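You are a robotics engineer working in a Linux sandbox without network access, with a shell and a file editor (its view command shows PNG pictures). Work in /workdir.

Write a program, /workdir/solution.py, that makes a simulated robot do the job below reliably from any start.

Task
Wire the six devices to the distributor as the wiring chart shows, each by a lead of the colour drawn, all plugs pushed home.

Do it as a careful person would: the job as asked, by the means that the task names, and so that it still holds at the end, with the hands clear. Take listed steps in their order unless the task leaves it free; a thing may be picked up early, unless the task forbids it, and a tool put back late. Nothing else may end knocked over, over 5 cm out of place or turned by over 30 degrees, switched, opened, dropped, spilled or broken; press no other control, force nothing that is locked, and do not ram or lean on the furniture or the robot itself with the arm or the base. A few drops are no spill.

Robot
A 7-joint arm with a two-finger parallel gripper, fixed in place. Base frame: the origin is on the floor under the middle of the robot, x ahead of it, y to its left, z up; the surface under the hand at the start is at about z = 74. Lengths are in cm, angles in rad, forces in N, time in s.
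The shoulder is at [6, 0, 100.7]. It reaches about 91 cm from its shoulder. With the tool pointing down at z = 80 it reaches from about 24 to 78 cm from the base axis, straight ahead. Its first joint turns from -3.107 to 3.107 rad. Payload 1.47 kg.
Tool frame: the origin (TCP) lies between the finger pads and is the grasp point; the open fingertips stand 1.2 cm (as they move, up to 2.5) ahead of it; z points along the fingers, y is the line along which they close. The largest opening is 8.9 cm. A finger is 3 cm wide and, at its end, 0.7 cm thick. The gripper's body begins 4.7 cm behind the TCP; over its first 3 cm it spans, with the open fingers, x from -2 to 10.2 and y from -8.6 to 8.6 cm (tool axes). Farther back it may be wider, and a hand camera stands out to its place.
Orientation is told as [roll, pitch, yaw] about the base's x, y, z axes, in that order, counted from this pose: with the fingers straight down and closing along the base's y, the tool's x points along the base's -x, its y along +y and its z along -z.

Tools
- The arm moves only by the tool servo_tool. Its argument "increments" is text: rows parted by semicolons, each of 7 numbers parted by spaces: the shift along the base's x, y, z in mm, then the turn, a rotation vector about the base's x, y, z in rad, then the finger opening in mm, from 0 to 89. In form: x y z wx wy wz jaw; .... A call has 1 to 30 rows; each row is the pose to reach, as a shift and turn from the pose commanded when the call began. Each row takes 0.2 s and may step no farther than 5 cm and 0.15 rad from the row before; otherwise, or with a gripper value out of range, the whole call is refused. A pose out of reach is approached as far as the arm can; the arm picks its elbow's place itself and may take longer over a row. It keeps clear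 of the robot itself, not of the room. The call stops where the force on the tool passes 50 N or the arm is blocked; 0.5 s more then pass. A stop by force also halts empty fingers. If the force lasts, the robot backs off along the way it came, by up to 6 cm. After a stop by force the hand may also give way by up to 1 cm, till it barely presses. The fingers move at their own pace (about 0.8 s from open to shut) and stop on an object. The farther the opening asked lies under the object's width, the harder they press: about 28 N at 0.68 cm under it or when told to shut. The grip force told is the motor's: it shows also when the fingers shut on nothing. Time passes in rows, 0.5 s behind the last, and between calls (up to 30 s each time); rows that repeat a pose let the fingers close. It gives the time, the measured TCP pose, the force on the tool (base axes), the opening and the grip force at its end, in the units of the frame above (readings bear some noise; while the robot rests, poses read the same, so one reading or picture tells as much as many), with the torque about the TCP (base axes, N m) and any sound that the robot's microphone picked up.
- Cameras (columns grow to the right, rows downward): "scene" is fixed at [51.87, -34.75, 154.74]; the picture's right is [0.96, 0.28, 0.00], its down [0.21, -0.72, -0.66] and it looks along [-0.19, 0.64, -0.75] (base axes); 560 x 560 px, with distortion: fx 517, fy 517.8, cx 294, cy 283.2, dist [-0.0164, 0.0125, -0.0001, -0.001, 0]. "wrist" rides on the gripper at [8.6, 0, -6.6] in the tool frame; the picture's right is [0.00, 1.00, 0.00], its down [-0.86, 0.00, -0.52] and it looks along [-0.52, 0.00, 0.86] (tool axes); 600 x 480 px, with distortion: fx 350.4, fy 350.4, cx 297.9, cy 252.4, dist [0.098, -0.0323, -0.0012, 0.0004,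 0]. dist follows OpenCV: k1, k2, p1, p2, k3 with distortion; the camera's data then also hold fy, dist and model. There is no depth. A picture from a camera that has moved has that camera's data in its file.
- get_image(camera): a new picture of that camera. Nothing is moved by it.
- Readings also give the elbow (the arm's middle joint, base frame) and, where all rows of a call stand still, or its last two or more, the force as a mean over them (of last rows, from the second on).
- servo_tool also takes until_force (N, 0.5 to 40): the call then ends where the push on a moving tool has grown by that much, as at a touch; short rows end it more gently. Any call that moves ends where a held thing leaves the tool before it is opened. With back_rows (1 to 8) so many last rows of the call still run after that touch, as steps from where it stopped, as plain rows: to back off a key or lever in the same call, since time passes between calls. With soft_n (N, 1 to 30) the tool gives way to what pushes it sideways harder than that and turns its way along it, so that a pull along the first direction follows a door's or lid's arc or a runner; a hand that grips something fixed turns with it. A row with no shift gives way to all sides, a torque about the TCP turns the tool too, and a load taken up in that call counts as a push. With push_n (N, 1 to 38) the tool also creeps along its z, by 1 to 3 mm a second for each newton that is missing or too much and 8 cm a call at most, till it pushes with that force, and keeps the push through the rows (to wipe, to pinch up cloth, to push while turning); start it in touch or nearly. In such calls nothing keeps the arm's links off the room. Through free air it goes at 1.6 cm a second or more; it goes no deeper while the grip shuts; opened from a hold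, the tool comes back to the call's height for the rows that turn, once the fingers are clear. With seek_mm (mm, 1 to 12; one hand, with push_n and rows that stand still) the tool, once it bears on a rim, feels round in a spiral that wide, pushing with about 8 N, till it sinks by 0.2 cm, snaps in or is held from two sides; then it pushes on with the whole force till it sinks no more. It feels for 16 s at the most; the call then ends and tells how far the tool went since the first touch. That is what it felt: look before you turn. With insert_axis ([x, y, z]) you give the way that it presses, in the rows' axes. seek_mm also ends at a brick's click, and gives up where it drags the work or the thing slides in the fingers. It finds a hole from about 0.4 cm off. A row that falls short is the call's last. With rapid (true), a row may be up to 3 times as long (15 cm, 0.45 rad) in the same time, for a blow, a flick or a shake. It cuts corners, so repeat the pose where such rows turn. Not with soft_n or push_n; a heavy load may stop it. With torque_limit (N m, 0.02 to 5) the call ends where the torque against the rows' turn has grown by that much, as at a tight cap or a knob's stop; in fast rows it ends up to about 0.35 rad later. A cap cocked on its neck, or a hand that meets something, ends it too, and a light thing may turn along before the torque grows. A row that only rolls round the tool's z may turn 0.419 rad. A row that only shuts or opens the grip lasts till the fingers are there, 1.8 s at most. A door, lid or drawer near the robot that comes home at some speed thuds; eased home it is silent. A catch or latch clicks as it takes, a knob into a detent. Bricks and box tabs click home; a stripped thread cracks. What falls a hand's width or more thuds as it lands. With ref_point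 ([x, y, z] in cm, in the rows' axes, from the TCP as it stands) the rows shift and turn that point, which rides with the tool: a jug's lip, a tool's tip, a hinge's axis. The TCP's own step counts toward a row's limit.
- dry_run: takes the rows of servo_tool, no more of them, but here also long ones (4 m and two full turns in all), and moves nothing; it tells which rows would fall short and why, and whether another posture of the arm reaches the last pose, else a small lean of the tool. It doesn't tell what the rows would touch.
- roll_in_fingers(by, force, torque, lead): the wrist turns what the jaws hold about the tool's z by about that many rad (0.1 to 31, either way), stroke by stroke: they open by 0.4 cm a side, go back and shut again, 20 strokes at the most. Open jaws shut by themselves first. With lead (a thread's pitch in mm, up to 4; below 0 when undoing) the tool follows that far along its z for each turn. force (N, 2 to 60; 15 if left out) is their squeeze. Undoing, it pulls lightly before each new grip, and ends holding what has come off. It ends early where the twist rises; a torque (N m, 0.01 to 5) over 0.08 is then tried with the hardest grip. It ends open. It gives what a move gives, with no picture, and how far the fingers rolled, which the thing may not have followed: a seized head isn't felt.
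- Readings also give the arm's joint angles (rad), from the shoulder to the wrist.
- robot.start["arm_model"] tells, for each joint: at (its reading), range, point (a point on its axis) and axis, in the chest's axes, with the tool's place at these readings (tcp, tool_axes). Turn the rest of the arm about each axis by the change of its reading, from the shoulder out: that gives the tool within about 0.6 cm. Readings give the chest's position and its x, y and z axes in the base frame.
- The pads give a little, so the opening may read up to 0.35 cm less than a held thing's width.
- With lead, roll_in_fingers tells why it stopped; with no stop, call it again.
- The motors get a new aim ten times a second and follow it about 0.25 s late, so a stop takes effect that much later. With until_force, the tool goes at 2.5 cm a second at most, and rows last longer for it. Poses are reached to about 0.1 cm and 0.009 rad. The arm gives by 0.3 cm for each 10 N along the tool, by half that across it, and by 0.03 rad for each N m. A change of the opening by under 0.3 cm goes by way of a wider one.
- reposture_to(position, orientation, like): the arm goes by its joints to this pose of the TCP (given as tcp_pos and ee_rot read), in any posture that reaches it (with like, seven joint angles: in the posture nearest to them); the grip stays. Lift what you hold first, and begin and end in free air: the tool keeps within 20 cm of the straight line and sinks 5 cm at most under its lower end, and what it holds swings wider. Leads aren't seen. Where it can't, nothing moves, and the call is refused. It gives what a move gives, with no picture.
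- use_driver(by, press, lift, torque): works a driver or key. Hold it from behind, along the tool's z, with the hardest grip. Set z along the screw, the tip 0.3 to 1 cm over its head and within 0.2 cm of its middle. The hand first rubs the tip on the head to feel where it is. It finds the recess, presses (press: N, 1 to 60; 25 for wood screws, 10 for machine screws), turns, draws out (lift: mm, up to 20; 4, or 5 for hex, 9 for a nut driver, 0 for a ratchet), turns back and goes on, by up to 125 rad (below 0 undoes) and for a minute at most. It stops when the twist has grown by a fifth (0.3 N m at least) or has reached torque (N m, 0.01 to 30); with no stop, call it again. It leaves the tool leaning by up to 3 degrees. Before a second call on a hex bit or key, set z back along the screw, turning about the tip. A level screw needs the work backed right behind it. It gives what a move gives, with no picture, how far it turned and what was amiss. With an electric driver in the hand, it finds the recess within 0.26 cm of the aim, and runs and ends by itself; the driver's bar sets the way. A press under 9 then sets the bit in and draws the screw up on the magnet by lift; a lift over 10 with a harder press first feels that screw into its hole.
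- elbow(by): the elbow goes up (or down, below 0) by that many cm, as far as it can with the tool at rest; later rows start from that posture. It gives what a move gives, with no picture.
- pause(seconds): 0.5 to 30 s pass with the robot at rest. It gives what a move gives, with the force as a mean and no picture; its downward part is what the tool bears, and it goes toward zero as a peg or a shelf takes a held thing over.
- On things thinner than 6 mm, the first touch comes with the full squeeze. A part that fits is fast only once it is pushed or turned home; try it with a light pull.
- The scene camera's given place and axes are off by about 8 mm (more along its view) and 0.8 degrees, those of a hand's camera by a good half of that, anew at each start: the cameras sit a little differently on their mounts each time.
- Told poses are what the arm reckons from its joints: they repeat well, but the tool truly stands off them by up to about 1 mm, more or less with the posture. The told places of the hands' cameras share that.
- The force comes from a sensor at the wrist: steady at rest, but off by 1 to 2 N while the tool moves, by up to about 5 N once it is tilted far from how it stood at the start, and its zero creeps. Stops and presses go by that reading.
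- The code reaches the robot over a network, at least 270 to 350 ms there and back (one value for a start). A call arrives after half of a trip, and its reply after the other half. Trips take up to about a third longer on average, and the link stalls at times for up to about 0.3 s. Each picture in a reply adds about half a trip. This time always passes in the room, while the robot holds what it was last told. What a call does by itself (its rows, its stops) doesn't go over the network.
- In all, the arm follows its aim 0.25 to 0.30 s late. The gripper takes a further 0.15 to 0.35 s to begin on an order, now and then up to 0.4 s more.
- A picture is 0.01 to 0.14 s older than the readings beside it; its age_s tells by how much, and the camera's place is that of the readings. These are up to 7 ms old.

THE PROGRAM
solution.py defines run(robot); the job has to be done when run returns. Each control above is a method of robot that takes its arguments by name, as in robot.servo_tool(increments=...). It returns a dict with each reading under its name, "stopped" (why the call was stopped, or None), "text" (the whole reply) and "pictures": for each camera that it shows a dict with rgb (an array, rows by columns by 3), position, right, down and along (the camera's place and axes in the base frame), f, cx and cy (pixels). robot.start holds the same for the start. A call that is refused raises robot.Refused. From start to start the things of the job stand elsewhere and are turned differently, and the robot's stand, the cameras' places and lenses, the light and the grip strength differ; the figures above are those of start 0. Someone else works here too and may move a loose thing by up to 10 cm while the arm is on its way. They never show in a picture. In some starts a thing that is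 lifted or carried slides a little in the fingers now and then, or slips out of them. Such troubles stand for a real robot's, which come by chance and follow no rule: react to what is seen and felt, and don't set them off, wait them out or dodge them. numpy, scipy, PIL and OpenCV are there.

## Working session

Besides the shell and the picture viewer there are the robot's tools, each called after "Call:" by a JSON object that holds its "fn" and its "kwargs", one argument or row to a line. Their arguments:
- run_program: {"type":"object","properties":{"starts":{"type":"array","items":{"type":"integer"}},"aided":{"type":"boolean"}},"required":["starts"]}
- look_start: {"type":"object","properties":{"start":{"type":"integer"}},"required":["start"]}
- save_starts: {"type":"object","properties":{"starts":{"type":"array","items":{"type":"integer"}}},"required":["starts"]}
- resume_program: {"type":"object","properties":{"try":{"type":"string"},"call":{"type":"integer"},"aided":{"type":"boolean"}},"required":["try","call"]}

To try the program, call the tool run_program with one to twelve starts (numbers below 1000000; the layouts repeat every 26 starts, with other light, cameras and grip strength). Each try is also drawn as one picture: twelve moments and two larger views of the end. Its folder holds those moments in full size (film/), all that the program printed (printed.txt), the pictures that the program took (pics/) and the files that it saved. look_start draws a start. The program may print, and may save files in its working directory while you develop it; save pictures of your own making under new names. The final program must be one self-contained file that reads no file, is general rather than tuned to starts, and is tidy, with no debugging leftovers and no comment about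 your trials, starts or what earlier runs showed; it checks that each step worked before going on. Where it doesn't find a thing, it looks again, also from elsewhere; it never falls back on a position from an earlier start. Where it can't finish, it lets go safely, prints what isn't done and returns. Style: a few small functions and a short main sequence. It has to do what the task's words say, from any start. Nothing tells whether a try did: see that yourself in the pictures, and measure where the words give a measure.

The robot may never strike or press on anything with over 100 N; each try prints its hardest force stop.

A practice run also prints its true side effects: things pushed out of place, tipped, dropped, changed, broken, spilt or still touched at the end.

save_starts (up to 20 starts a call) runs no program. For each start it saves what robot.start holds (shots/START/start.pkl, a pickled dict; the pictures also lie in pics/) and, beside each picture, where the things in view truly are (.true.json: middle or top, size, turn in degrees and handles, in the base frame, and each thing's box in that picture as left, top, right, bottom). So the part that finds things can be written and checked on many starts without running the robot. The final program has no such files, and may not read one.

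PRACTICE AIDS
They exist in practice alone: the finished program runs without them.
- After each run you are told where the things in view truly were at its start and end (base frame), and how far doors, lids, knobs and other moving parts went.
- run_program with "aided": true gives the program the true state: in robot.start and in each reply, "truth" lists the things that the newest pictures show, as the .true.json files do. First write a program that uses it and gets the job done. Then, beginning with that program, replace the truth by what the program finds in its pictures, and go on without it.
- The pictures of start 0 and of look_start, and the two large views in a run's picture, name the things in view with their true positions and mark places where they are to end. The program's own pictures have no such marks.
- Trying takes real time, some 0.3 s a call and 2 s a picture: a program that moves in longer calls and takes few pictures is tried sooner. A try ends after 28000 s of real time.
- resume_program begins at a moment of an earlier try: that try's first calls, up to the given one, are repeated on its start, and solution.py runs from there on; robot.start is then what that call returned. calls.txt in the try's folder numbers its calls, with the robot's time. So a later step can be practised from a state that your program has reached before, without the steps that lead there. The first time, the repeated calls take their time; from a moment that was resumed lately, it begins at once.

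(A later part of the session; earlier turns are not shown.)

View /workdir/tmp/m.jpg

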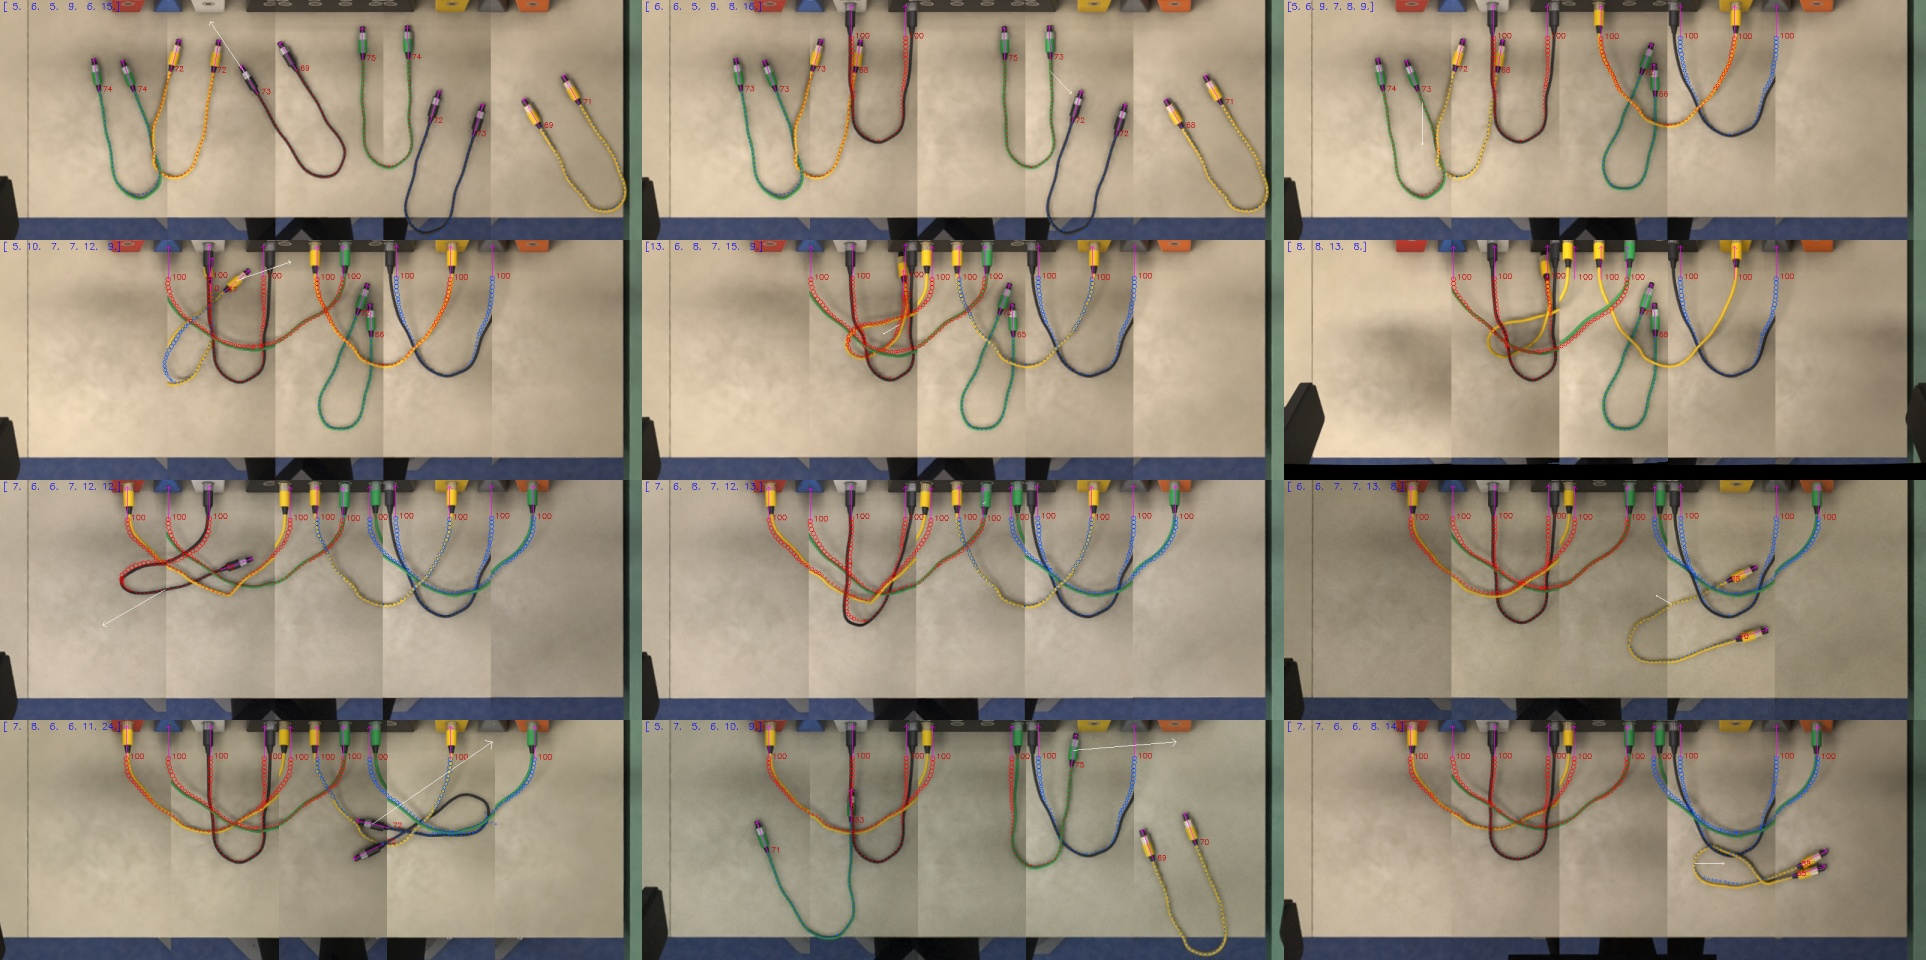

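```bash
cd /workdir && wc src/*.py dev/*.py && cat src/a_core.py src/b_see.py
```

```text
  340  1865 15146 src/a_core.py
  230  1397 11173 src/b_see.py
  123   773  6028 src/c_leads.py
  211  1263  9724 src/d_hand.py
  277  1794 14085 src/e_main.py
   28   144  1472 dev/base.py
   39    74  1872 dev/coarse.py
   32    65  1456 dev/collect.py
   37   146  2130 dev/data.py
    7    25   435 dev/ed.py
    2     2    33 dev/exp.py
   18    35   832 dev/geo1.py
   50   116  2615 dev/geo2.py
    5    19   249 dev/index.py
   51   199  3129 dev/log.py
   10    45   624 dev/mont.py
    8    24   430 dev/rp.py
   15    39   895 dev/viz.py
 1483  8025 72328 total
"""Wire six devices to the distributor as the wiring chart shows.

Lengths are in cm. Work is done in the bench frame: its origin is on the bench under the middle
of the distributor's face, x points into the sockets, y to the left along the rail, z up.
"""
from collections import Counter
from dataclasses import dataclass, replace
from functools import cached_property
from itertools import combinations, permutations, product

import cv2
import numpy as np
from scipy.optimize import least_squares, linear_sum_assignment, minimize
from scipy.spatial.transform import Rotation

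X, Y, Z = np.eye(3)
COLOURS = ("yellow", "green", "black")

# The rail, from left to right: three devices, the distributor's six ports, three devices.
SOCKETS = np.array([[0, y, 5.0] for y in (34, 27, 20, 11, 6.6, 2.2, -2.2, -6.6, -11, -20, -27, -34)])
DEVICES, PORTS = [0, 1, 2, 9, 10, 11], [3, 4, 5, 6, 7, 8]
RING_RADII = (0.5, 0.72, 1.0)
RAIL_TOP = 9.0
BENCH_Z = 74.0

# The chart, from the middle of its foot: device tiles above, port numbers below, bent lines between.
CHART_LEAN, TILE_UP, BENDS_UP = 0.524, 22.9, (17.5, 9.4)
TILES_LEFT, NUMBERS_LEFT = np.arange(2.5, -3, -1) * 6.86, np.arange(2.5, -3, -1) * 5.04

# A plug is a black nose, a knurled ring, a coloured body and a black sleeve on its cable.
PLUG_HALF, PLUG_RADIUS, NOSE = 2.75, 0.75, 1.1
NOSE_RADIUS = 0.43
PLUG_RIMS = ((2.62, NOSE_RADIUS, np.pi, 1.2), (1.6, NOSE_RADIUS, 0, 1.3),  # along, radius, middle and span of arc
             (1.55, 0.73, 1.9, 0.35), (1.55, 0.73, -1.9, 0.35), (1.485, 0.655, 0, 1.2), (0.32, 0.655, 0, 1.2))
CABLE_LENGTH, CABLE_RADIUS = 40.0, 0.23
CABLE_STEP = CABLE_LENGTH / 56

# The hand, in the tool frame.
CAMERA_AT = np.array([8.65, 0, -6.7])
FINGER_END, FINGER_HALF = 2.5, 1.5
WIDE, SHUT, FINGER_PLAY = 8.9, 0.0, 0.8
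HAND = np.array([*product(np.arange(-2, 11.5, 0.5), (-5, 5), [-4.7]), *product((-2, 2), (-8.6, 8.6), [-4.7]),
                 *product((-1.5, 1.5), (-2, 2), (-2, 0, 2.5))])
HAND_LENGTH, WRIST_OFFSET, ARM_SPAN = 24.7, 7.6, (15.0, 63.0)
SHOVE = np.array([1.2, 0, 0.5])  # aimed upward, as the arm sags when it pushes ahead
TRAVEL_Z, CARRY_Z, HIGH_Z, TOW_LIFT, STAND_OFF = 12.0, 8.5, 18.0, 2.2, 2.4
MOST_STEPS = 60


class Failed(Exception):
    """The job cannot be finished."""


class Missed(Exception):
    """A step did not work and may be tried again."""


def unit(v):
    return v / np.linalg.norm(v, axis=-1, keepdims=True)


def wrap(angle):
    return (angle + np.pi) % (2 * np.pi) - np.pi


def turned(heading, rise=0.0, roll=0.0):
    """Axes whose x points along the heading and rises, rolled about the level heading."""
    return Rotation.from_euler("ZXY", [heading, roll, -rise]).as_matrix()


def tool_axes(angles):
    """The tool's axes for (heading, tilt, lean): fingers down, camera towards the heading."""
    return turned(*angles) @ np.diag([1.0, -1.0, -1.0])


def grid(origin, rows, row_axis, columns, column_axis):
    return origin + rows[:, None, None] * row_axis + columns[None, :, None] * column_axis


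# ---------------------------------------------------------------- camera and arm

class View:
    """A picture, placed in a frame (x, y, z, yaw) and corrected for the camera's mount."""

    def __init__(self, picture, frame, mount=np.zeros(6)):
        self.picture = picture
        self.rgb = picture["rgb"]
        told = np.stack([picture["right"], picture["down"], picture["along"]], axis=1)
        to_frame = turned(frame[3]).T
        self.position = to_frame @ (picture["position"] + told @ mount[:3] - frame[:3])
        self.axes = to_frame @ told @ Rotation.from_rotvec(mount[3:]).as_matrix()

    @cached_property
    def masks(self):
        return lead_masks(self.rgb, 4.0 * self.picture["f"] / min(self.position[2], 38))

    @cached_property
    def shades(self):
        return cv2.GaussianBlur(np.sqrt(self.rgb / 255).astype(np.float32), (0, 0), 0.8)

    def project(self, points):
        lens = self.picture
        local = (points - self.position) @ self.axes
        x, y = np.moveaxis(local[..., :2] / np.maximum(local[..., 2:], 0.1), -1, 0)
        k1, k2, p1, p2, k3 = lens.get("dist", np.zeros(5))
        r2 = np.minimum(x * x + y * y, 1.5)
        gain = 1 + r2 * (k1 + r2 * (k2 + r2 * k3))
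        u = x * gain + 2 * p1 * x * y + p2 * (r2 + 2 * x * x)
        v = y * gain + 2 * p2 * x * y + p1 * (r2 + 2 * y * y)
        return np.stack([lens["cx"] + lens["f"] * u, lens["cy"] + lens.get("fy", lens["f"]) * v], -1)

    def shows(self, points, margin=10):
        pixel = self.project(points)
        return ((pixel > margin) & (pixel < np.array(self.rgb.shape[1::-1]) - margin)).all(-1)

    def sample(self, image, points):
        """The values of an image of this view at a two-dimensional array of points."""
        return cv2.remap(image, self.project(points).astype(np.float32), None, cv2.INTER_LINEAR)


class Arm:
    """The robot, driven and read in the bench frame."""

    def __init__(self, robot):
        self.robot = robot
        self.reading = robot.start
        self.frame = np.array([0, 0, BENCH_Z, 0])
        self.mount = np.zeros(6)
        self.jaw = WIDE
        self.sounds = ""
        self.base_shoulder = np.add(self.reading["chest position"], self.reading["arm_model"]["point"][1])
        self.aim_here(self.bearing - self.reading["joint angles"][6])

    def measured(self):
        turn = Rotation.from_euler("xyz", self.reading["ee_rot"]).as_matrix()
        return np.array(self.reading["tcp_pos"], float), turn @ np.diag([-1.0, 1.0, -1.0])

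    def aim_here(self, near):
        """Take the measured pose for the commanded one, with its heading counted near a given one."""
        self.aim = self.measured()
        heading, lean, dip = Rotation.from_matrix(self.aim[1] * [1, -1, -1]).as_euler("ZXY")
        self.base_angles = np.array([near + wrap(heading - near), -dip, lean])

    def to_bench(self, point):
        return (point - self.frame[:3]) @ turned(self.frame[3])

    @property
    def position(self):
        return self.to_bench(self.measured()[0])

    @property
    def axes(self):
        return turned(self.frame[3]).T @ self.measured()[1]

    @property
    def angles(self):
        return self.base_angles - X * self.frame[3]

    @property
    def shoulder(self):
        return self.to_bench(self.base_shoulder)

    @property
    def bearing(self):
        x, y, _ = self.measured()[0] - self.base_shoulder
        return float(np.arctan2(y, x))

    @property
    def force(self):
        return np.array(self.reading["contact_force"]) @ turned(self.frame[3])

    @property
    def gap(self):
        return self.reading["finger_gap"]

    def note(self, reading, aim):
        """Take in a reply; tell whether the call ran to its end."""
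        self.reading = reading
        self.sounds += " " + str(reading.get("heard", ""))
        arrived = not reading["stopped"] and np.linalg.norm(self.measured()[0] - aim[0]) < 1.0
        self.aim = aim if arrived else self.measured()
        return arrived

    def servo(self, poses, **options):
        rows = [[*(10 * (position - self.aim[0])),
                 *Rotation.from_matrix(axes @ self.aim[1].T).as_rotvec(), 10 * self.jaw]
                for position, axes in poses]
        text = "; ".join(" ".join(f"{value:.4f}" for value in row) for row in rows)
        return self.note(self.robot.servo_tool(increments=text, **options), poses[-1])

    def move(self, position, angles=None, step=4.0, **options):
        """Go straight to a pose, by `step` a row; tell whether the tool got there."""
        start, first = self.aim[0], self.base_angles
        shift = self.frame[:3] + turned(self.frame[3]) @ position - start
        turn = np.zeros(3) if angles is None else angles - self.angles
        count = int(max(np.linalg.norm(shift) / step, np.abs(turn).sum() / 0.13)) + 1
        parts = np.arange(1, count + 1) / count
        for chunk in np.array_split(parts, (count + 21) // 22):
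            if not self.servo([(start + t * shift, tool_axes(first + t * turn)) for t in chunk], **options):
                self.aim_here(first[0] + chunk.mean() * turn[0])
                return False
        self.base_angles = first + turn
        return True

    def shift(self, by, **options):
        return self.move(self.to_bench(self.aim[0]) + by, **options)

    def grip(self, opening):
        self.jaw = opening
        self.servo([self.aim] * 2)

    def unwind(self):
        """Go back to the plain elbow-up posture if the arm has drifted from it."""
        joints = self.reading["joint angles"]
        if abs(joints[2]) < 0.6 and abs(joints[4]) < 1.0 and joints[5] > 0:
            return
        like = [self.bearing, 0, 0, 2, 0, 1, float(wrap(self.bearing - self.base_angles[0]))]
        try:
            self.note(self.robot.reposture_to(position=self.reading["tcp_pos"], like=like,
                                              orientation=self.reading["ee_rot"]), self.measured())
        except self.robot.Refused:
            self.note(self.robot.elbow(by=30), self.aim)

    def settle(self):
        """Come to rest, so that the next move makes up for what this pose is off by."""
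        self.servo([self.aim])
        self.aim_here(self.base_angles[0])

    def picture(self):
        self.settle()
        return View(self.robot.get_image(camera="wrist")["pictures"]["wrist"], self.frame, self.mount)

    def look_from(self, eye, angles):
        self.move(eye - tool_axes(angles) @ CAMERA_AT, angles)
        return self.picture()


# ---------------------------------------------------------------- the rail

def vivid_masks(rgb):
    """Masks of what is red, orange, yellow, blue and dark."""
    hue, saturation, value = cv2.split(cv2.cvtColor(cv2.GaussianBlur(rgb, (0, 0), 1), cv2.COLOR_RGB2HSV))
    hue = (hue + 20.0) % 180 - 20
    level = np.percentile(value, 70)
    vivid = (saturation > 120) & (value > 0.4 * level)
    masks = [vivid & (hue > low) & (hue <= high) for low, high in ((-10, 5), (5, 17), (17, 35), (98, 118))]
    return np.dstack(masks + [(value < 0.5 * level) & (saturation < 110)])


def spot_rail(view):
    """The bench frame to a few cm, from the scene camera: a dark box between coloured ones."""
    masks = cv2.GaussianBlur(vivid_masks(view.rgb).astype(np.float32), (0, 0), 1.5)
    colours, dark = masks[..., :4].copy(), masks[..., 4].copy()
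    places = grid(BENCH_Z * Z, np.arange(-90.0, 90), X, np.arange(-90.0, 90), Y)
    places = places[(view.sample(dark, places + 5 * Z) > 0.3) & (np.hypot(*places.T[:2]).T < 90)]
    corners = np.array([[0.3, 1.5, 1], [0.3, -1.5, 1], [3.8, 1.5, RAIL_TOP], [3.8, -1.5, RAIL_TOP]])
    model = (SOCKETS[:, None] * Y + corners).reshape(-1, 3)
    best, frame = 2.5, None
    for yaw in np.arange(-np.pi, np.pi, 0.02):
        facing = places[places @ turned(yaw)[:, 0] > 35]
        if len(facing):
            points = facing[:, None] + model @ turned(yaw).T
            devices = view.sample(colours, points).reshape(-1, 12, 4, 4).mean(2)[:, DEVICES]
            box = view.sample(dark, points).reshape(-1, 12, 4)[:, PORTS]
            score = devices.max(1).sum(1) + 2 * box.mean((1, 2))
            if score.max() > best:
                best, frame = score.max(), np.append(facing[score.argmax()], yaw)
    return frame


def find_ring(view, near):
    """The pixel at the middle of the socket's ring near a point of the rail's face, or None."""
    step, span, half = 0.05, 56, 24
    ticks = np.arange(-span, span + 1) * step
    patch = view.sample(view.rgb, grid(near, ticks, Z, ticks, Y)).astype(np.float32)
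    patch = cv2.GaussianBlur(patch, (0, 0), 1)
    edges = ((cv2.Sobel(patch, -1, 1, 0) + 1j * cv2.Sobel(patch, -1, 0, 1)) ** 2).sum(2)
    edges /= np.sqrt(np.abs(edges)) + 1e-6
    offset = (ticks[None] + 1j * ticks[:, None])[span - half:span + half + 1, span - half:span + half + 1]
    rings = sum(np.exp(-0.5 * ((np.abs(offset) - radius) / 0.06) ** 2) for radius in RING_RADII)
    pair = [np.dstack([z.real, z.imag]).astype(np.float32)
            for z in (edges, rings * np.exp(2j * np.angle(offset)))]
    score = cv2.resize(cv2.matchTemplate(*pair, cv2.TM_CCORR_NORMED), None, fx=5, fy=5,
                       interpolation=cv2.INTER_CUBIC)
    _, best, _, peak = cv2.minMaxLoc(score)
    y, z = ((np.array(peak) - 2) / 5 + half - span) * step
    return view.project(near + y * Y + z * Z) if best > 0.5 else None


def sight_sockets(view, shift=np.zeros(3)):
    """(picture, socket, pixel) for each socket found in a view."""
    found = [(view.picture, index, find_ring(view, place))
             for index, place in enumerate(SOCKETS + shift) if view.shows(place, 15)]
    return [sighting for sighting in found if sighting[2] is not None]


def fit_frame(arm, sightings, felt=None):
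    """Fit the bench frame and the hand camera's mount to sockets; give the typical miss in pixels."""
    def misses(values):
        views = {id(picture): picture for picture, _, _ in sightings}
        views = {key: View(picture, values[:4], values[4:]) for key, picture in views.items()}
        pixels = [views[id(picture)].project(SOCKETS[index]) - pixel for picture, index, pixel in sightings]
        height = values[2:3] - BENCH_Z if felt is None else 100 * (values[2:3] - felt)
        return np.concatenate(pixels + [values[4:7], 60 * values[7:], height])

    fit = least_squares(misses, np.append(arm.frame, arm.mount), loss="soft_l1", x_scale="jac")
    arm.frame, arm.mount = fit.x[:4], fit.x[4:]
    return np.median(np.abs(fit.fun))


def locate_rail(arm):
    """Find the sockets, and the camera's true mount, by looking at them from all round."""
    for attempt in range(4):
        frame = spot_rail(View(arm.robot.get_image(camera="scene")["pictures"]["scene"], np.zeros(4)))
        if frame is None:
            arm.move(arm.shoulder + turned(0.4 * (-1) ** attempt) @ unit(arm.position - arm.shoulder) * 32
                     + 15 * Z)
            continue
        arm.frame, arm.mount = frame, np.zeros(6)
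        side = np.sign(arm.angles[0])
        view = arm.look_from([-20, 3 * attempt * (-1) ** attempt, 32 + attempt], [2.3 * side, 0, 0])
        sightings = max((sight_sockets(view, np.array([x, y, 0]))
                         for x, y in product((0, -1.5, 1.5, -3, 3, -5, 5), (0, -2, 2, -4, 4, -6, 6))), key=len)
        if len(sightings) < 5:
            continue
        fit_frame(arm, sightings)
        for eye, angles in (([-11, -4 * side, 24], [1.4 * side, 0.3, 0]),
                            ([-11, 26 * side, 27], [0, 0.5, 0]),
                            ([-11, 0, 30], [0, 0.45, 0]),
                            ([-16, 0, 26], [-2.3 * side, 0, 0]),
                            ([-11, 4 * side, 24], [-1.4 * side, 0.3, 0]),
                            ([-11, -26 * side, 27], [0, 0.5, 0])):
            arm.unwind()
            sightings += sight_sockets(arm.look_from(eye, angles))
            miss = fit_frame(arm, sightings)
        if miss < 1.0 and len({index for _, index, _ in sightings}) >= 11:
            return sightings
    raise Failed("the rail with its sockets was not found")


# ---------------------------------------------------------------- the chart

def ramp(values, low, high):
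    return np.clip((values - low) / (high - low), 0, 1)


def lead_masks(rgb, size):
    """How yellow, green and black each pixel is, against a pale ground, for things under `size` wide."""
    image = cv2.GaussianBlur(rgb.astype(np.float32), (0, 0), 0.7) + 1
    pale = image[(image.min(2) > 0.6 * image.max(2)) & (image[..., 0] > 0.5 * np.percentile(image, 85))]
    red, green, blue = cv2.split(image / np.median(unit(pale), axis=0))
    yellow = ramp((np.minimum(red, green) - blue) / red, 0.15, 0.45)
    leaf = ramp((green - np.maximum(red, blue)) / green, 0.08, 0.25)
    kernel = np.ones((int(size) | 1,) * 2, np.uint8)
    ground = cv2.morphologyEx(cv2.blur(np.minimum(red, blue), (7, 7)), cv2.MORPH_CLOSE, kernel)
    black = ramp((2 * red - blue) / ground, 0.75, 0.3) * (1 - yellow) * (1 - leaf)
    return np.dstack([yellow, leaf, black]).astype(np.float32)


def chart_points(pose, left, up):
    """Points of a chart whose foot stands at (x, y, yaw)."""
    axes = turned(pose[2], -CHART_LEAN)
    return np.append(pose[:2], 0) + left[..., None] * axes[:, 1] + up[..., None] * axes[:, 2]


def chart_poses(view):
    """The places where the chart may stand, going by its vivid device tiles."""
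    height, back = TILE_UP * np.cos(CHART_LEAN), TILE_UP * np.sin(CHART_LEAN)
    places = grid(height * Z, np.arange(12, 42, 0.1), X, np.arange(-40, 40, 0.1), Y)
    tiles = []
    for mask in cv2.split(view.sample(vivid_masks(view.rgb)[..., :4].astype(np.uint8), places)):
        outlines, _ = cv2.findContours(cv2.erode(mask, np.ones((3, 7))), cv2.RETR_EXTERNAL, cv2.CHAIN_APPROX_NONE)
        solid = [outline for outline in outlines if cv2.contourArea(outline) > 300]
        if solid:
            column, row = cv2.minAreaRect(np.concatenate(solid))[0]
            tiles.append(places[int(row), int(column)])
    if len(tiles) < 3:
        return []
    tiles = np.array(sorted(tiles, key=lambda tile: tile[1]))
    yaw = -np.arctan(np.polyfit(tiles[:, 1], tiles[:, 0], 1)[0])
    return [np.append((tiles[1] - turned(yaw) @ [back + x, left + y, 0])[:2], yaw + turn)
            for left, x, y, turn in product(TILES_LEFT, *np.outer([0.3, 0.15, 0.012], [-2, -1, 0, 1, 2]))]


def follow_lines(view, masks, pose):
    """How well the chart's lines fit a pose, and the port and colour of each tile's line."""
    part = np.linspace(0, 1, 25)
    left = (TILES_LEFT[:, None, None] * (1 - part) + NUMBERS_LEFT[:, None] * part).reshape(36, -1)
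    points = chart_points(pose, left, np.interp(part, [0, 1], BENDS_UP))
    cover = view.sample(masks, points).mean(1).reshape(6, 6, 3)
    tiles, ports = linear_sum_assignment(-cover.max(2))
    fits = cover.max(2)[tiles, ports]
    return (fits.mean() + fits.min()) / 2, pose, ports, cover[tiles, ports].argmax(1)


def match_devices(arm, view, pose, sightings):
    """For each tile of the chart, the socket of the device that has its colour."""
    def paint(source, points):
        return np.median(source.sample(source.rgb, points).reshape(-1, 3), axis=0)

    def relative(colours):
        colours = np.array(colours) + 1
        return np.c_[unit(colours), 0.3 * np.log(colours.sum(1) / colours.sum(1).mean())]

    across, along = np.meshgrid(np.linspace(-1.8, 1.8, 9), [-2.6, -2.2, 2.2, 2.6])
    tiles = [paint(view, chart_points(pose, left + across, TILE_UP + along)) for left in TILES_LEFT]
    top = grid(RAIL_TOP * Z, np.linspace(0.4, 4, 9), X, np.linspace(-2, 2, 9), Y)
    views = [View(picture, arm.frame, arm.mount) for picture, _, _ in sightings]
    devices = []
    for socket in SOCKETS[DEVICES]:
        clear = [seen for seen in views if seen.shows(top + socket * Y, 3).all()]
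        nearest = min(clear, key=lambda seen: abs(seen.position[1] - socket[1]), default=view)
        devices.append(paint(nearest, top + socket * Y))
    _, order = linear_sum_assignment(np.linalg.norm(relative(tiles)[:, None] - relative(devices), axis=2))
    return [DEVICES[index] for index in order]


def read_chart(arm, sightings):
    """The connections drawn, each as (colour, its two sockets from left to right)."""
    for x, y in ((-3, -2), (-5, 6), (-5, -10), (0, 14), (0, -18)):
        view = arm.look_from([x, y, 52], [0, 0.85, 0])
        masks = lead_masks(view.rgb, 31)
        readings = [follow_lines(view, masks, pose) for pose in chart_poses(view)]
        fit, pose, ports, colours = max(readings, key=lambda reading: reading[0], default=[0] * 4)
        if fit > 0.55:
            devices = match_devices(arm, view, pose, sightings)
            return [(colour, sorted((device, PORTS[port]))) for colour, device, port in zip(colours, devices, ports)]
    raise Failed("the wiring chart could not be read")


# ---------------------------------------------------------------- plugs

@dataclass
class Plug:
    colour: int
    centre: np.ndarray
    heading: float
    rise: float = 0.0
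    fit: float = 1.0
    socket: int = None
    bare: tuple = (-3.4, 3.2)  # the stretch of it that can be seen

    @property
    def axes(self):
        return turned(self.heading, self.rise)

    def at(self, along):
        return self.centre + along * self.axes[:, 0]


def seated_plug(colour, socket):
    return Plug(colour, SOCKETS[socket] - (PLUG_HALF - NOSE) * X, 0.0, socket=socket, bare=(-3.4, -0.6))


def lying(plug):
    return replace(plug, centre=np.append(plug.centre[:2], PLUG_RADIUS), rise=0.0)


def plug_radius(along):
    return np.interp(along, [-2.76, -2.75, -1.66, -1.65, 1.65, 1.66, 2.75, 2.76],
                     [0.22, 0.28, 0.5, PLUG_RADIUS, PLUG_RADIUS, 0.44, 0.44, -0.1])


def plug_pattern(colour, along, across):
    """Weights that sum the colour masks round a plug to 1, and those of anything else to less."""
    outside = np.abs(across) - plug_radius(along)
    inside = outside < 0
    own, black = np.eye(3)[colour], np.eye(3)[2]
    parts = ((inside & (along > 1.65), 0.3 * black),
             (inside & (along > -1.65) & (along < 0.45) & (np.abs(across) > 0.3), 0.4 * own),
             (inside & (along > -2.75) & (along < -1.65), 0.2 * black),
             (inside & (along < -2.75), 0.1 * own),
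             (inside & (along > 0.55) & (along < 1.55), -0.15 * black),
             (~inside & (along > 1.65) & (np.abs(across) < 0.8), -0.3 * np.maximum(own, black)),
             (~inside & (np.abs(along) < 1.65) & (outside < 0.35), -0.25 * own),
             (~inside & (along < -1.65) & (outside < 0.35), -0.2 * np.maximum(own, black)))
    within = (along > -3.4) & (along < 3.15)
    return sum((part & within)[..., None] * weight / (part & within).sum() for part, weight in parts)


def in_open_view(view, points):
    """Whether points show in a hand picture, clear of the open fingers."""
    right, down = np.moveaxis(view.project(points) / view.rgb.shape[1::-1] - 0.5, -1, 0)
    return (np.maximum(np.abs(right), np.abs(down)) < 0.495) & ((down < 0.11) | (np.abs(right) < 0.2))


def plug_fit(view, plug):
    """How well a view shows a plug at a pose, up to 1."""
    axis = plug.axes[:, 0]
    side = unit(np.cross(view.position - plug.centre, axis))
    bulge = np.sqrt(np.maximum(plug_radius(ALONG).clip(0) ** 2 - ACROSS ** 2, 0))
    points = plug.centre + np.dstack([ALONG, ACROSS, bulge]) @ [axis, side, np.cross(axis, side)]
    match = view.sample(view.masks, points) * PATTERNS[plug.colour]
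    return float(match[(ALONG > plug.bare[0]) & (ALONG < plug.bare[1])].sum())


def edge_fit(view, plug):
    """How sharply a close view from ahead and above shows the edges of a plug's nose and ring."""
    arc = np.linspace(-1, 1, 15)
    edges = [np.c_[along + 0 * arc, radius * np.sin(middle + span * arc), radius * np.cos(middle + span * arc)]
             for along, radius, middle, span in PLUG_RIMS]
    edges += [np.outer(2.2 + 0.4 * arc, X) + side * Y for side in (-NOSE_RADIUS, NOSE_RADIUS)]
    pixels = view.project(plug.centre + np.array(edges) @ plug.axes.T)
    normals = unit(np.gradient(pixels, axis=1))[..., ::-1] * [1, -1]
    inner, outer = (cv2.remap(view.shades, (pixels + step * normals).astype(np.float32), None, cv2.INTER_LINEAR)
                    for step in (-1.2, 1.2))
    return np.sqrt(np.linalg.norm((inner - outer).mean(1), axis=1)).mean()


def refine(views, plug, free, fit=plug_fit):
    """The plug moved to its best fit; `free` are the steps allowed in (x, y, z, heading, rise)."""
    def moved(amounts):
        change = amounts @ free
        return replace(plug, centre=plug.centre + change[:3], heading=plug.heading + change[3],
                       rise=plug.rise + change[4])

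    def misfit(amounts):
        guess = moved(amounts)
        sunk = max(0.5 - guess.centre[2] + 1.65 * abs(guess.rise), 0)
        return sunk + guess.rise ** 4 - np.mean([fit(view, guess) for view in views])

    start = np.vstack([np.zeros(len(free)), np.eye(len(free))])
    best = minimize(misfit, start[0], method="Nelder-Mead",
                    options=dict(initial_simplex=start, xatol=0.05, fatol=0.002))
    return replace(moved(best.x), fit=-best.fun)


def plug_in_view(view, plug):
    return in_open_view(view, np.array([plug.at(along) for along in plug.bare])).all()


def find_plugs(view, strip):
    """The plugs that lie on a strip of the bench, between two values of y."""
    step = 0.2
    places = grid(PLUG_RADIUS * Z, np.arange(-35, 2, step), X, np.arange(strip[0] - 3, strip[1] + 3, step), Y)
    visible = in_open_view(view, places) & (places[..., 0] < 0)
    masks = cv2.split(view.sample(view.masks, places) * visible[..., None])
    wanted = (places[..., 1] > strip[0]) & (places[..., 1] < strip[1]) & (places[..., 0] > -32)
    ticks = np.arange(-18, 19) * step
    headings = np.arange(-np.pi, np.pi, np.pi / 20)
    plugs = []
    for colour in range(3):
        scores = []
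        for heading in headings:
            along, across, _ = np.moveaxis(grid(0, ticks, X, ticks, Y) @ turned(heading), -1, 0)
            pattern = plug_pattern(colour, along, across)
            scores.append(sum(cv2.filter2D(masks[c], -1, pattern[..., c]) for c in {colour, 2}))
        best, turn = np.max(scores, axis=0), np.argmax(scores, axis=0)
        peaks = (best > 0.33) & (best == cv2.dilate(best, np.ones((9, 9)))) & wanted
        plugs += [refine([view], Plug(colour, place, heading), LYING)
                  for place, heading in zip(places[peaks], headings[turn[peaks]])]
    return [plug for plug in plugs if plug_in_view(view, plug)]


def distinct(plugs):
    """The plugs by falling fit, without those that stand in a better one's place."""
    kept = []
    for plug in sorted(plugs, key=lambda plug: -plug.fit):
        offsets = [np.abs((plug.centre - other.centre) @ other.axes) for other in kept]
        if not any(along < 3.8 and across < 1.0 for along, across, _ in offsets):
            kept.append(plug)
    return kept


ALONG, ACROSS = np.meshgrid(np.arange(-3.375, 3.15, 0.05), np.arange(-1.075, 1.1, 0.05))
PATTERNS = [plug_pattern(colour, ALONG, ACROSS) for colour in range(3)]
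ANYHOW = np.diag([0.15, 0.15, 0.15, 0.06, 0.06])
LYING = ANYHOW[[0, 1, 3]]
```

```bash
cd /workdir && cat src/c_leads.py src/d_hand.py
```

```text
# ---------------------------------------------------------------- leads

@dataclass
class Lead:
    ends: tuple
    cable: np.ndarray  # points from the first end to the second
    doubt: float = 0.0
    shows: np.ndarray = None  # how well the cable shows round each point

    @property
    def finished(self):
        return all(end.socket is not None for end in self.ends)


def cable_cover(views, colour, points):
    """How well the views agree that a cable of a colour passes through each point."""
    seen = np.array([in_open_view(view, points) for view in views])
    cover = np.array([view.sample(view.masks, points[None])[0, :, colour] for view in views])
    return ((cover * seen).sum(0) + 0.03) / (seen.sum(0) + 0.1)


def trace_cable(views, plug, length):
    """The likeliest paths of a length of cable from a plug, and their costs, by a beam search."""
    beam = 600
    bends = np.array(list(product((0, -0.1, 0.1, -0.25, 0.25, -0.55, 0.55), (0, -0.15, 0.15))))
    paths, cost = plug.at(-PLUG_HALF)[None, None], np.zeros(1)
    angles = np.array([[plug.heading + np.pi, -plug.rise]])
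    for _ in range(round(length / CABLE_STEP)):
        parent = np.repeat(np.arange(len(paths)), len(bends))
        angles = (angles[:, None] + bends).reshape(-1, 2)
        (ahead, level), (left, up) = np.cos(angles.T), np.sin(angles.T)
        points = paths[parent, -1] + np.c_[ahead * level, left * level, up] * CABLE_STEP
        landed = points[:, 2] < CABLE_RADIUS
        points[landed, 2], angles[landed, 1] = CABLE_RADIUS, 0
        cost = (cost[:, None] + 2 * (bends ** 2).sum(1)).ravel()
        cost += 1 - cable_cover(views, plug.colour, points) + 0.01 * points[:, 2]
        order = np.argsort(cost)
        cells = np.round(np.c_[points, angles] / [0.4, 0.4, 0.8, 0.25, 0.3]) @ 512.0 ** np.arange(5)
        kept = order[np.sort(np.unique(cells[order], return_index=True)[1])[:beam]]
        paths = np.hstack([paths[parent[kept]], points[kept, None]])
        angles, cost = angles[kept], cost[kept]
    return paths, cost


def join_halves(first, second):
    """The best cable that two traced halves make, and its cost."""
    (paths, costs), (others, other_costs) = first, second
    ways, other_ways = (unit(half[:, -1] - half[:, -2]) for half in (paths, others))
    miss = np.linalg.norm((paths[:, None, -1] - others[:, -1]) * [1, 1, 0.3], axis=2)
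    total = costs[:, None] + other_costs + 3 * miss + 10 * (1 + ways @ other_ways.T)
    a, b = np.unravel_index(total.argmin(), total.shape)
    return np.vstack([paths[a], others[b, ::-1]]), total.min()


def pair_up(views, plugs):
    """The two leads that best account for the plugs of one colour."""
    halves = [trace_cable(views, plug, CABLE_LENGTH / 2) for plug in plugs]
    leads = {(a, b): Lead((plugs[a], plugs[b]), *join_halves(halves[a], halves[b]))
             for a, b in combinations(range(len(plugs)), 2)}
    likely = [ends for ends, lead in leads.items() if lead.doubt < 45]
    pairs = [[leads[first], leads[second]] for first, second in combinations(likely, 2) if not {*first} & {*second}]
    return min(pairs, default=[],
               key=lambda pair: sum(lead.doubt / 2 - 20 * end.fit for lead in pair for end in lead.ends))


def showing(views, plug):
    return [view for view in views if plug_in_view(view, plug)]


def socketed_plugs(views, wiring):
    """The plugs that are seen in their sockets, each as deep as it sits."""
    wanted = [seated_plug(colour, socket) for colour, sockets in wiring for socket in sockets]
    found = [refine(showing(views, plug) or views, plug, ANYHOW[:2]) for plug in wanted]
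    return [replace(plug, fit=1.0) for plug, place in zip(found, wanted)
            if plug.fit > 0.25 and (np.abs(plug.centre - place.centre) < [NOSE, 0.55, 0.3]).all()]


def loose_plugs(views):
    """Whatever looks like a plug on the bench, in all views or clearly in one."""
    spotted = distinct(plug for view in views for plug in find_plugs(view, view.position[1] + [-14, 14]))
    placed = [refine(some, plug, ANYHOW if len(some) > 1 else LYING)
              for plug in spotted for some in [showing(views, plug)]]
    return [plug for plug, first in zip(placed, spotted) if plug.fit > 0.46 or first.fit > 0.52]


def far_plug(views, plug):
    """Where the other plug of a lead has to be, going by its cable alone."""
    def doubles_back(path):
        return np.triu(np.linalg.norm(path[:, None] - path, axis=2) < 0.6, 4).any(0).sum() > 3

    path = min(trace_cable(views, plug, CABLE_LENGTH + PLUG_HALF)[0], key=doubles_back)
    ahead, left, up = unit(path[-1] - path[-5])
    return Plug(plug.colour, path[-1], np.arctan2(left, ahead), np.arcsin(up), fit=0.0)


def find_leads(views, plugs):
    """The two leads of some plugs of one colour; plugs that do not show are found by their cables."""
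    leads = pair_up(views, plugs[:6])
    if not leads:
        leads = pair_up(views, distinct(plugs[:4] + [far_plug(views, plug) for plug in plugs[:4]]))
    for lead in leads:
        lead.shows = np.min([cable_cover(views, plugs[0].colour, lead.cable + part * np.gradient(lead.cable, axis=0))
                             for part in np.linspace(-1, 1, 13)], axis=0)
    return leads


def survey(arm, wiring):
    """Look over the bench and find the six leads."""
    for x, z, tilt, count in ((-10, 38, 0.32, 5), (-15, 35, 0.45, 6), (-6, 35, 0.25, 7), (-12, 42, 0.35, 6)):
        arm.jaw = WIDE
        arm.unwind()
        first = np.copysign(36, arm.position[1])
        views = [arm.look_from([x, y, z], [0, tilt, 0]) for y in np.linspace(first, -first, count)]
        arm.unwind()
        plugs = distinct(socketed_plugs(views, wiring) + loose_plugs(views))
        leads = [lead for colour in range(3)
                 for lead in find_leads(views, [plug for plug in plugs if plug.colour == colour])]
        LOG("survey", views=views, leads=leads, plugs=plugs)
        if len(leads) == len(wiring):
            return leads
    raise Failed("not all leads could be made out")


# ---------------------------------------------------------------- handling

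@dataclass
class Grip:
    """How the tool stands to a plug: tilted and leaning, with the TCP offset from the plug's centre."""
    tilt: float
    lean: float
    offset: np.ndarray

    def pose(self, plug):
        return (plug.centre + turned(plug.heading, plug.rise, self.lean) @ self.offset,
                np.array([plug.heading, plug.rise + self.tilt, self.lean]))


def possible(arm, tcp, angles):
    """Whether the arm reaches a pose with its hand clear of the rail."""
    axes = tool_axes(angles)
    wrist = (tcp - arm.shoulder) @ axes - HAND_LENGTH * Z
    x, _, z = (tcp + HAND @ axes.T).T
    return (ARM_SPAN[0] < np.hypot(np.hypot(*wrist[:2]) - WRIST_OFFSET, wrist[2]) < ARM_SPAN[1]
            and ((x < -0.3) | (z > RAIL_TOP + 0.4)).all())


def choose_grip(arm, places, depth=PLUG_RADIUS - 0.12):
    """The most upright grip that serves at all places, with the fingertips `depth` under the axis, or None."""
    for tilt, lean in sorted(product(np.arange(0.1, 0.42, 0.05), (0, -0.1, 0.1, -0.2, 0.2)),
                             key=lambda pair: pair[0] + 2 * abs(pair[1])):
        ahead = FINGER_END * np.sin(tilt) + FINGER_HALF * np.cos(tilt)
        below = FINGER_END * np.cos(tilt) + FINGER_HALF * np.sin(tilt) + 1.6 * abs(lean)
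        grip = Grip(tilt, lean, np.array([PLUG_HALF - NOSE - 0.5 - ahead, 0, below - depth]))
        if all(possible(arm, *grip.pose(place)) for place in places):
            return grip
    return None


def grip_on(arm, plug, tilt, lean):
    """The grip that the tool, where it stands, has on a plug."""
    return Grip(tilt, lean, (arm.position - plug.centre) @ turned(plug.heading, plug.rise, lean) * [1, 0, 1])


def holding(arm, radius=PLUG_RADIUS):
    return abs(arm.gap - 2 * radius) < 0.17


def set_down(arm):
    """Lower what the fingers still hold, till it touches."""
    height = arm.position[2] - FINGER_END - 0.3
    if arm.jaw == SHUT and arm.gap > 0.2 and height > 0:
        arm.shift(-height * Z, step=0.3, until_force=4)


def let_go(arm):
    """Open the fingers a little and rise clear of the leads and the rail."""
    if arm.jaw == SHUT:
        arm.grip(min(arm.gap + FINGER_PLAY, WIDE))
    arm.shift(max(TRAVEL_Z - arm.position[2], 0) * Z, step=1.5)


def feel_bench(arm, leads):
    """The bench's height in the base frame, by a light touch on a free spot."""
    things = outline(leads)[:, :3]
    spots = np.array(list(product(np.arange(-25, -13), np.arange(-30, 31), [0])))
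    spot = max(spots, key=lambda spot: min(np.linalg.norm(things - spot, axis=1).min(), 4.5) - abs(spot[1]) / 100)
    arm.jaw = 2 * PLUG_RADIUS
    arm.move(spot + TRAVEL_Z * Z, np.zeros(3))
    arm.move(spot + (FINGER_END + 0.9) * Z, step=2.0)
    if arm.shift(-1.8 * Z, step=0.07, until_force=4):
        raise Failed("the bench is not where it was seen")
    height = arm.frame[2] + arm.position[2] - FINGER_END
    LOG("bench", "%s %.2f f%s" % (spot, height - arm.frame[2], arm.force))
    let_go(arm)
    return height


def near_views(arm, place, grip):
    return [arm.look_from(place.centre * [1, 1, 0] + turned(place.heading) @ [2.5, side, 20.5],
                          [place.heading, max(grip.tilt, 0.15), grip.lean]) for side in (-4, 4)]


def look_at_plug(arm, plug, grip):
    """The plug's exact pose."""
    views = near_views(arm, plug, grip)
    seen = refine(views, plug, ANYHOW)
    LOG("close", "%s %.2f %.2f fit %.2f>%.2f tilt %.2f %.1f" % (seen.centre - plug.centre * [1, 1, 0], seen.heading - plug.heading, seen.rise, plug.fit, seen.fit, grip.tilt, grip.lean), views=views, plug=seen)
    if seen.fit < 0.45 or np.linalg.norm(seen.centre - plug.centre) > 0.8:
        raise Missed("the plug is no longer where it was seen")
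    if seen.centre[2] < PLUG_RADIUS + 0.15 and abs(seen.rise) < 0.07:
        return refine(views, lying(seen), LYING)
    return seen


def look_at_cable(arm, place, grip):
    """The exact place of a short stretch of cable."""
    views = near_views(arm, place, grip)
    along, across, _ = place.axes.T
    stretch = grid(0, np.linspace(-1.2, 1.2, 7), along, np.linspace(-0.2, 0.2, 3), across).reshape(-1, 1, 3)
    spots = grid(place.centre * [1, 1, 0], np.arange(-1.5, 1.6, 0.1), across, np.arange(0.25, 4, 0.2), Z).reshape(-1, 3)
    cover = np.mean([cable_cover(views, place.colour, points) for points in spots + stretch], axis=0)
    best = np.argmax(cover - np.abs(spots - place.centre) @ [0.1, 0.1, 0.03])
    LOG("cable", "%s cover %.2f" % (spots[best] - place.centre, cover[best]), views=views, plug=place)
    if cover[best] < 0.45:
        raise Missed("the cable is no longer where it was seen")
    return replace(place, centre=spots[best])


def take_hold(arm, place, grip, radius, depth_allowed):
    """Lower the fingers round a plug or cable and shut them; give the grip as it turned out."""
    tcp, angles = grip.pose(place)
    arm.jaw = 2 * radius + FINGER_PLAY
    arm.move(np.append(tcp[:2], TRAVEL_Z), angles)
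    arm.grip(arm.jaw)
    if arm.move(tcp + 1.8 * Z, step=0.5, until_force=6):
        arm.settle()
        if not arm.move(tcp, angles, step=0.13, until_force=4):
            arm.shift(0.04 * Z)
    LOG("down", "%s f%s" % (arm.position - tcp, arm.force))
    if np.linalg.norm(arm.position - tcp) > depth_allowed:
        raise Missed("something lies in the fingers' way")
    arm.grip(SHUT)
    LOG("shut", "gap %.2f %s f%s" % (arm.gap, arm.position - tcp, arm.force))
    if not holding(arm, radius):
        raise Missed("the fingers did not get a clean hold")
    return grip_on(arm, place, grip.tilt, grip.lean)


def carry(arm, grip, places):
    for place in places:
        arrived = arm.move(*grip.pose(place), step=1.5, until_force=7)
        LOG("over", "gap %.2f %s f%s" % (arm.gap, arm.position, arm.force))
        if not (arrived and holding(arm)):
            raise Missed("the plug was lost or held up on the way")


def present_grip(arm, grip, place):
    """The grip on the plug that is held at a place, which may have slid in the fingers; None if it does not show."""
    view = arm.picture()
    expected = arm.position - turned(0, 0, grip.lean) @ grip.offset
    guesses = [replace(place, centre=expected + [x, 0, z], rise=rise)
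               for x, z, rise in product(np.arange(-9, 10) / 10, (-0.5, -0.25, 0, 0.25), np.arange(-3, 7) / 10)]
    likely = sorted(guesses, key=lambda guess: -edge_fit(view, guess))[:8]
    seen = max((refine([view], guess, ANYHOW[[0, 1, 2, 4]] / 2, edge_fit) for guess in likely), key=lambda plug: plug.fit)
    LOG("held", "%s rise %.2f fit %.2f" % (seen.centre - expected, seen.rise, seen.fit), views=[view], grip=grip, arm=arm)
    if abs(seen.rise) < 0.07 and np.linalg.norm(seen.at(PLUG_HALF) - PLUG_HALF * X - expected) < 0.18:
        return grip
    return grip_on(arm, seen, grip.tilt - seen.rise, grip.lean) if seen.fit > 0.4 else None


def relax(arm, free):
    """Give way till the tool feels the force that it felt when free."""
    for _ in range(4):
        ahead, left, up = load = arm.force - free
        if np.linalg.norm(load) > 3:
            arm.shift(0.03 * ahead * SHOVE + 0.015 * (left * Y + up * Z))


def push_home(arm, grip, goal):
    """Push the held plug into its socket; if it does not snap in, draw it back. Tell whether it did."""
    tcp, angles = grip.pose(goal)
    arm.move(tcp - (NOSE + 0.7) * X, angles, step=1.0)
    arm.settle()
    arm.move(tcp - (NOSE + 0.4) * X, angles)
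    free, arm.sounds = arm.force, ""
    if arm.move(tcp - 0.3 * X, step=0.11, until_force=12):
        arm.shift(SHOVE, step=0.12, until_force=22)
    LOG("push", "%s f%s free%s %s" % (arm.position - tcp, arm.force, free, arm.sounds.split()))
    relax(arm, free)
    if "snap" not in arm.sounds and holding(arm):
        arm.servo([arm.aim] * 5, push_n=20, seek_mm=6, insert_axis=turned(arm.frame[3])[:, 0].tolist())
        LOG("SEEK", "%s f%s %s %s" % (arm.position - tcp, arm.force, arm.sounds.split(), str(arm.reading["stopped"])[:50]))
        relax(arm, free)
    arm.settle()
    LOG("relaxed", "%s f%s %s" % (arm.position - tcp, arm.force, arm.sounds.split()))
    if "snap" in arm.sounds and "pop" not in arm.sounds:
        return True
    arm.move(tcp - STAND_OFF * X, angles, step=0.5)
    return False


def pick_up(arm, plug, goal):
    """Take a plug from the bench, or out of a socket, by a grip that also serves at its goal."""
    grip = choose_grip(arm, [plug, goal])
    if grip is None:
        raise Missed("the plug cannot be reached")
    if plug.socket is None:
        return take_hold(arm, look_at_plug(arm, plug, grip), grip, PLUG_RADIUS, 0.45 - 0.5 * grip.tilt)
    grip = take_hold(arm, plug, grip, PLUG_RADIUS, 0.3)
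    arm.shift(-STAND_OFF * X, step=0.2, until_force=30)
    return grip


def plug_in(arm, plug, goal, way, rest):
    """Take a plug along a way into its socket; if it will not go in, take it on to a resting place."""
    grip = pick_up(arm, plug, goal)
    carry(arm, grip, way)
    now = present_grip(arm, grip, way[-1])
    if not (now and possible(arm, *now.pose(goal)) and push_home(arm, now, goal)):
        carry(arm, grip, [way[-1], rest])
        raise Missed("the plug did not go in")


def drag(arm, place, grip, pull):
    """Take a cable at a place and drag it, a little above the bench."""
    take_hold(arm, look_at_cable(arm, place, grip), grip, CABLE_RADIUS, 0.9)
    for shift in (TOW_LIFT * Z, pull):
        arm.shift(shift, step=0.5, until_force=6)
        LOG("tow", "gap %.2f %s f%s" % (arm.gap, arm.position, arm.force))
        if not holding(arm, CABLE_RADIUS):
            raise Missed("the cable was lost on the way")
    set_down(arm)
```

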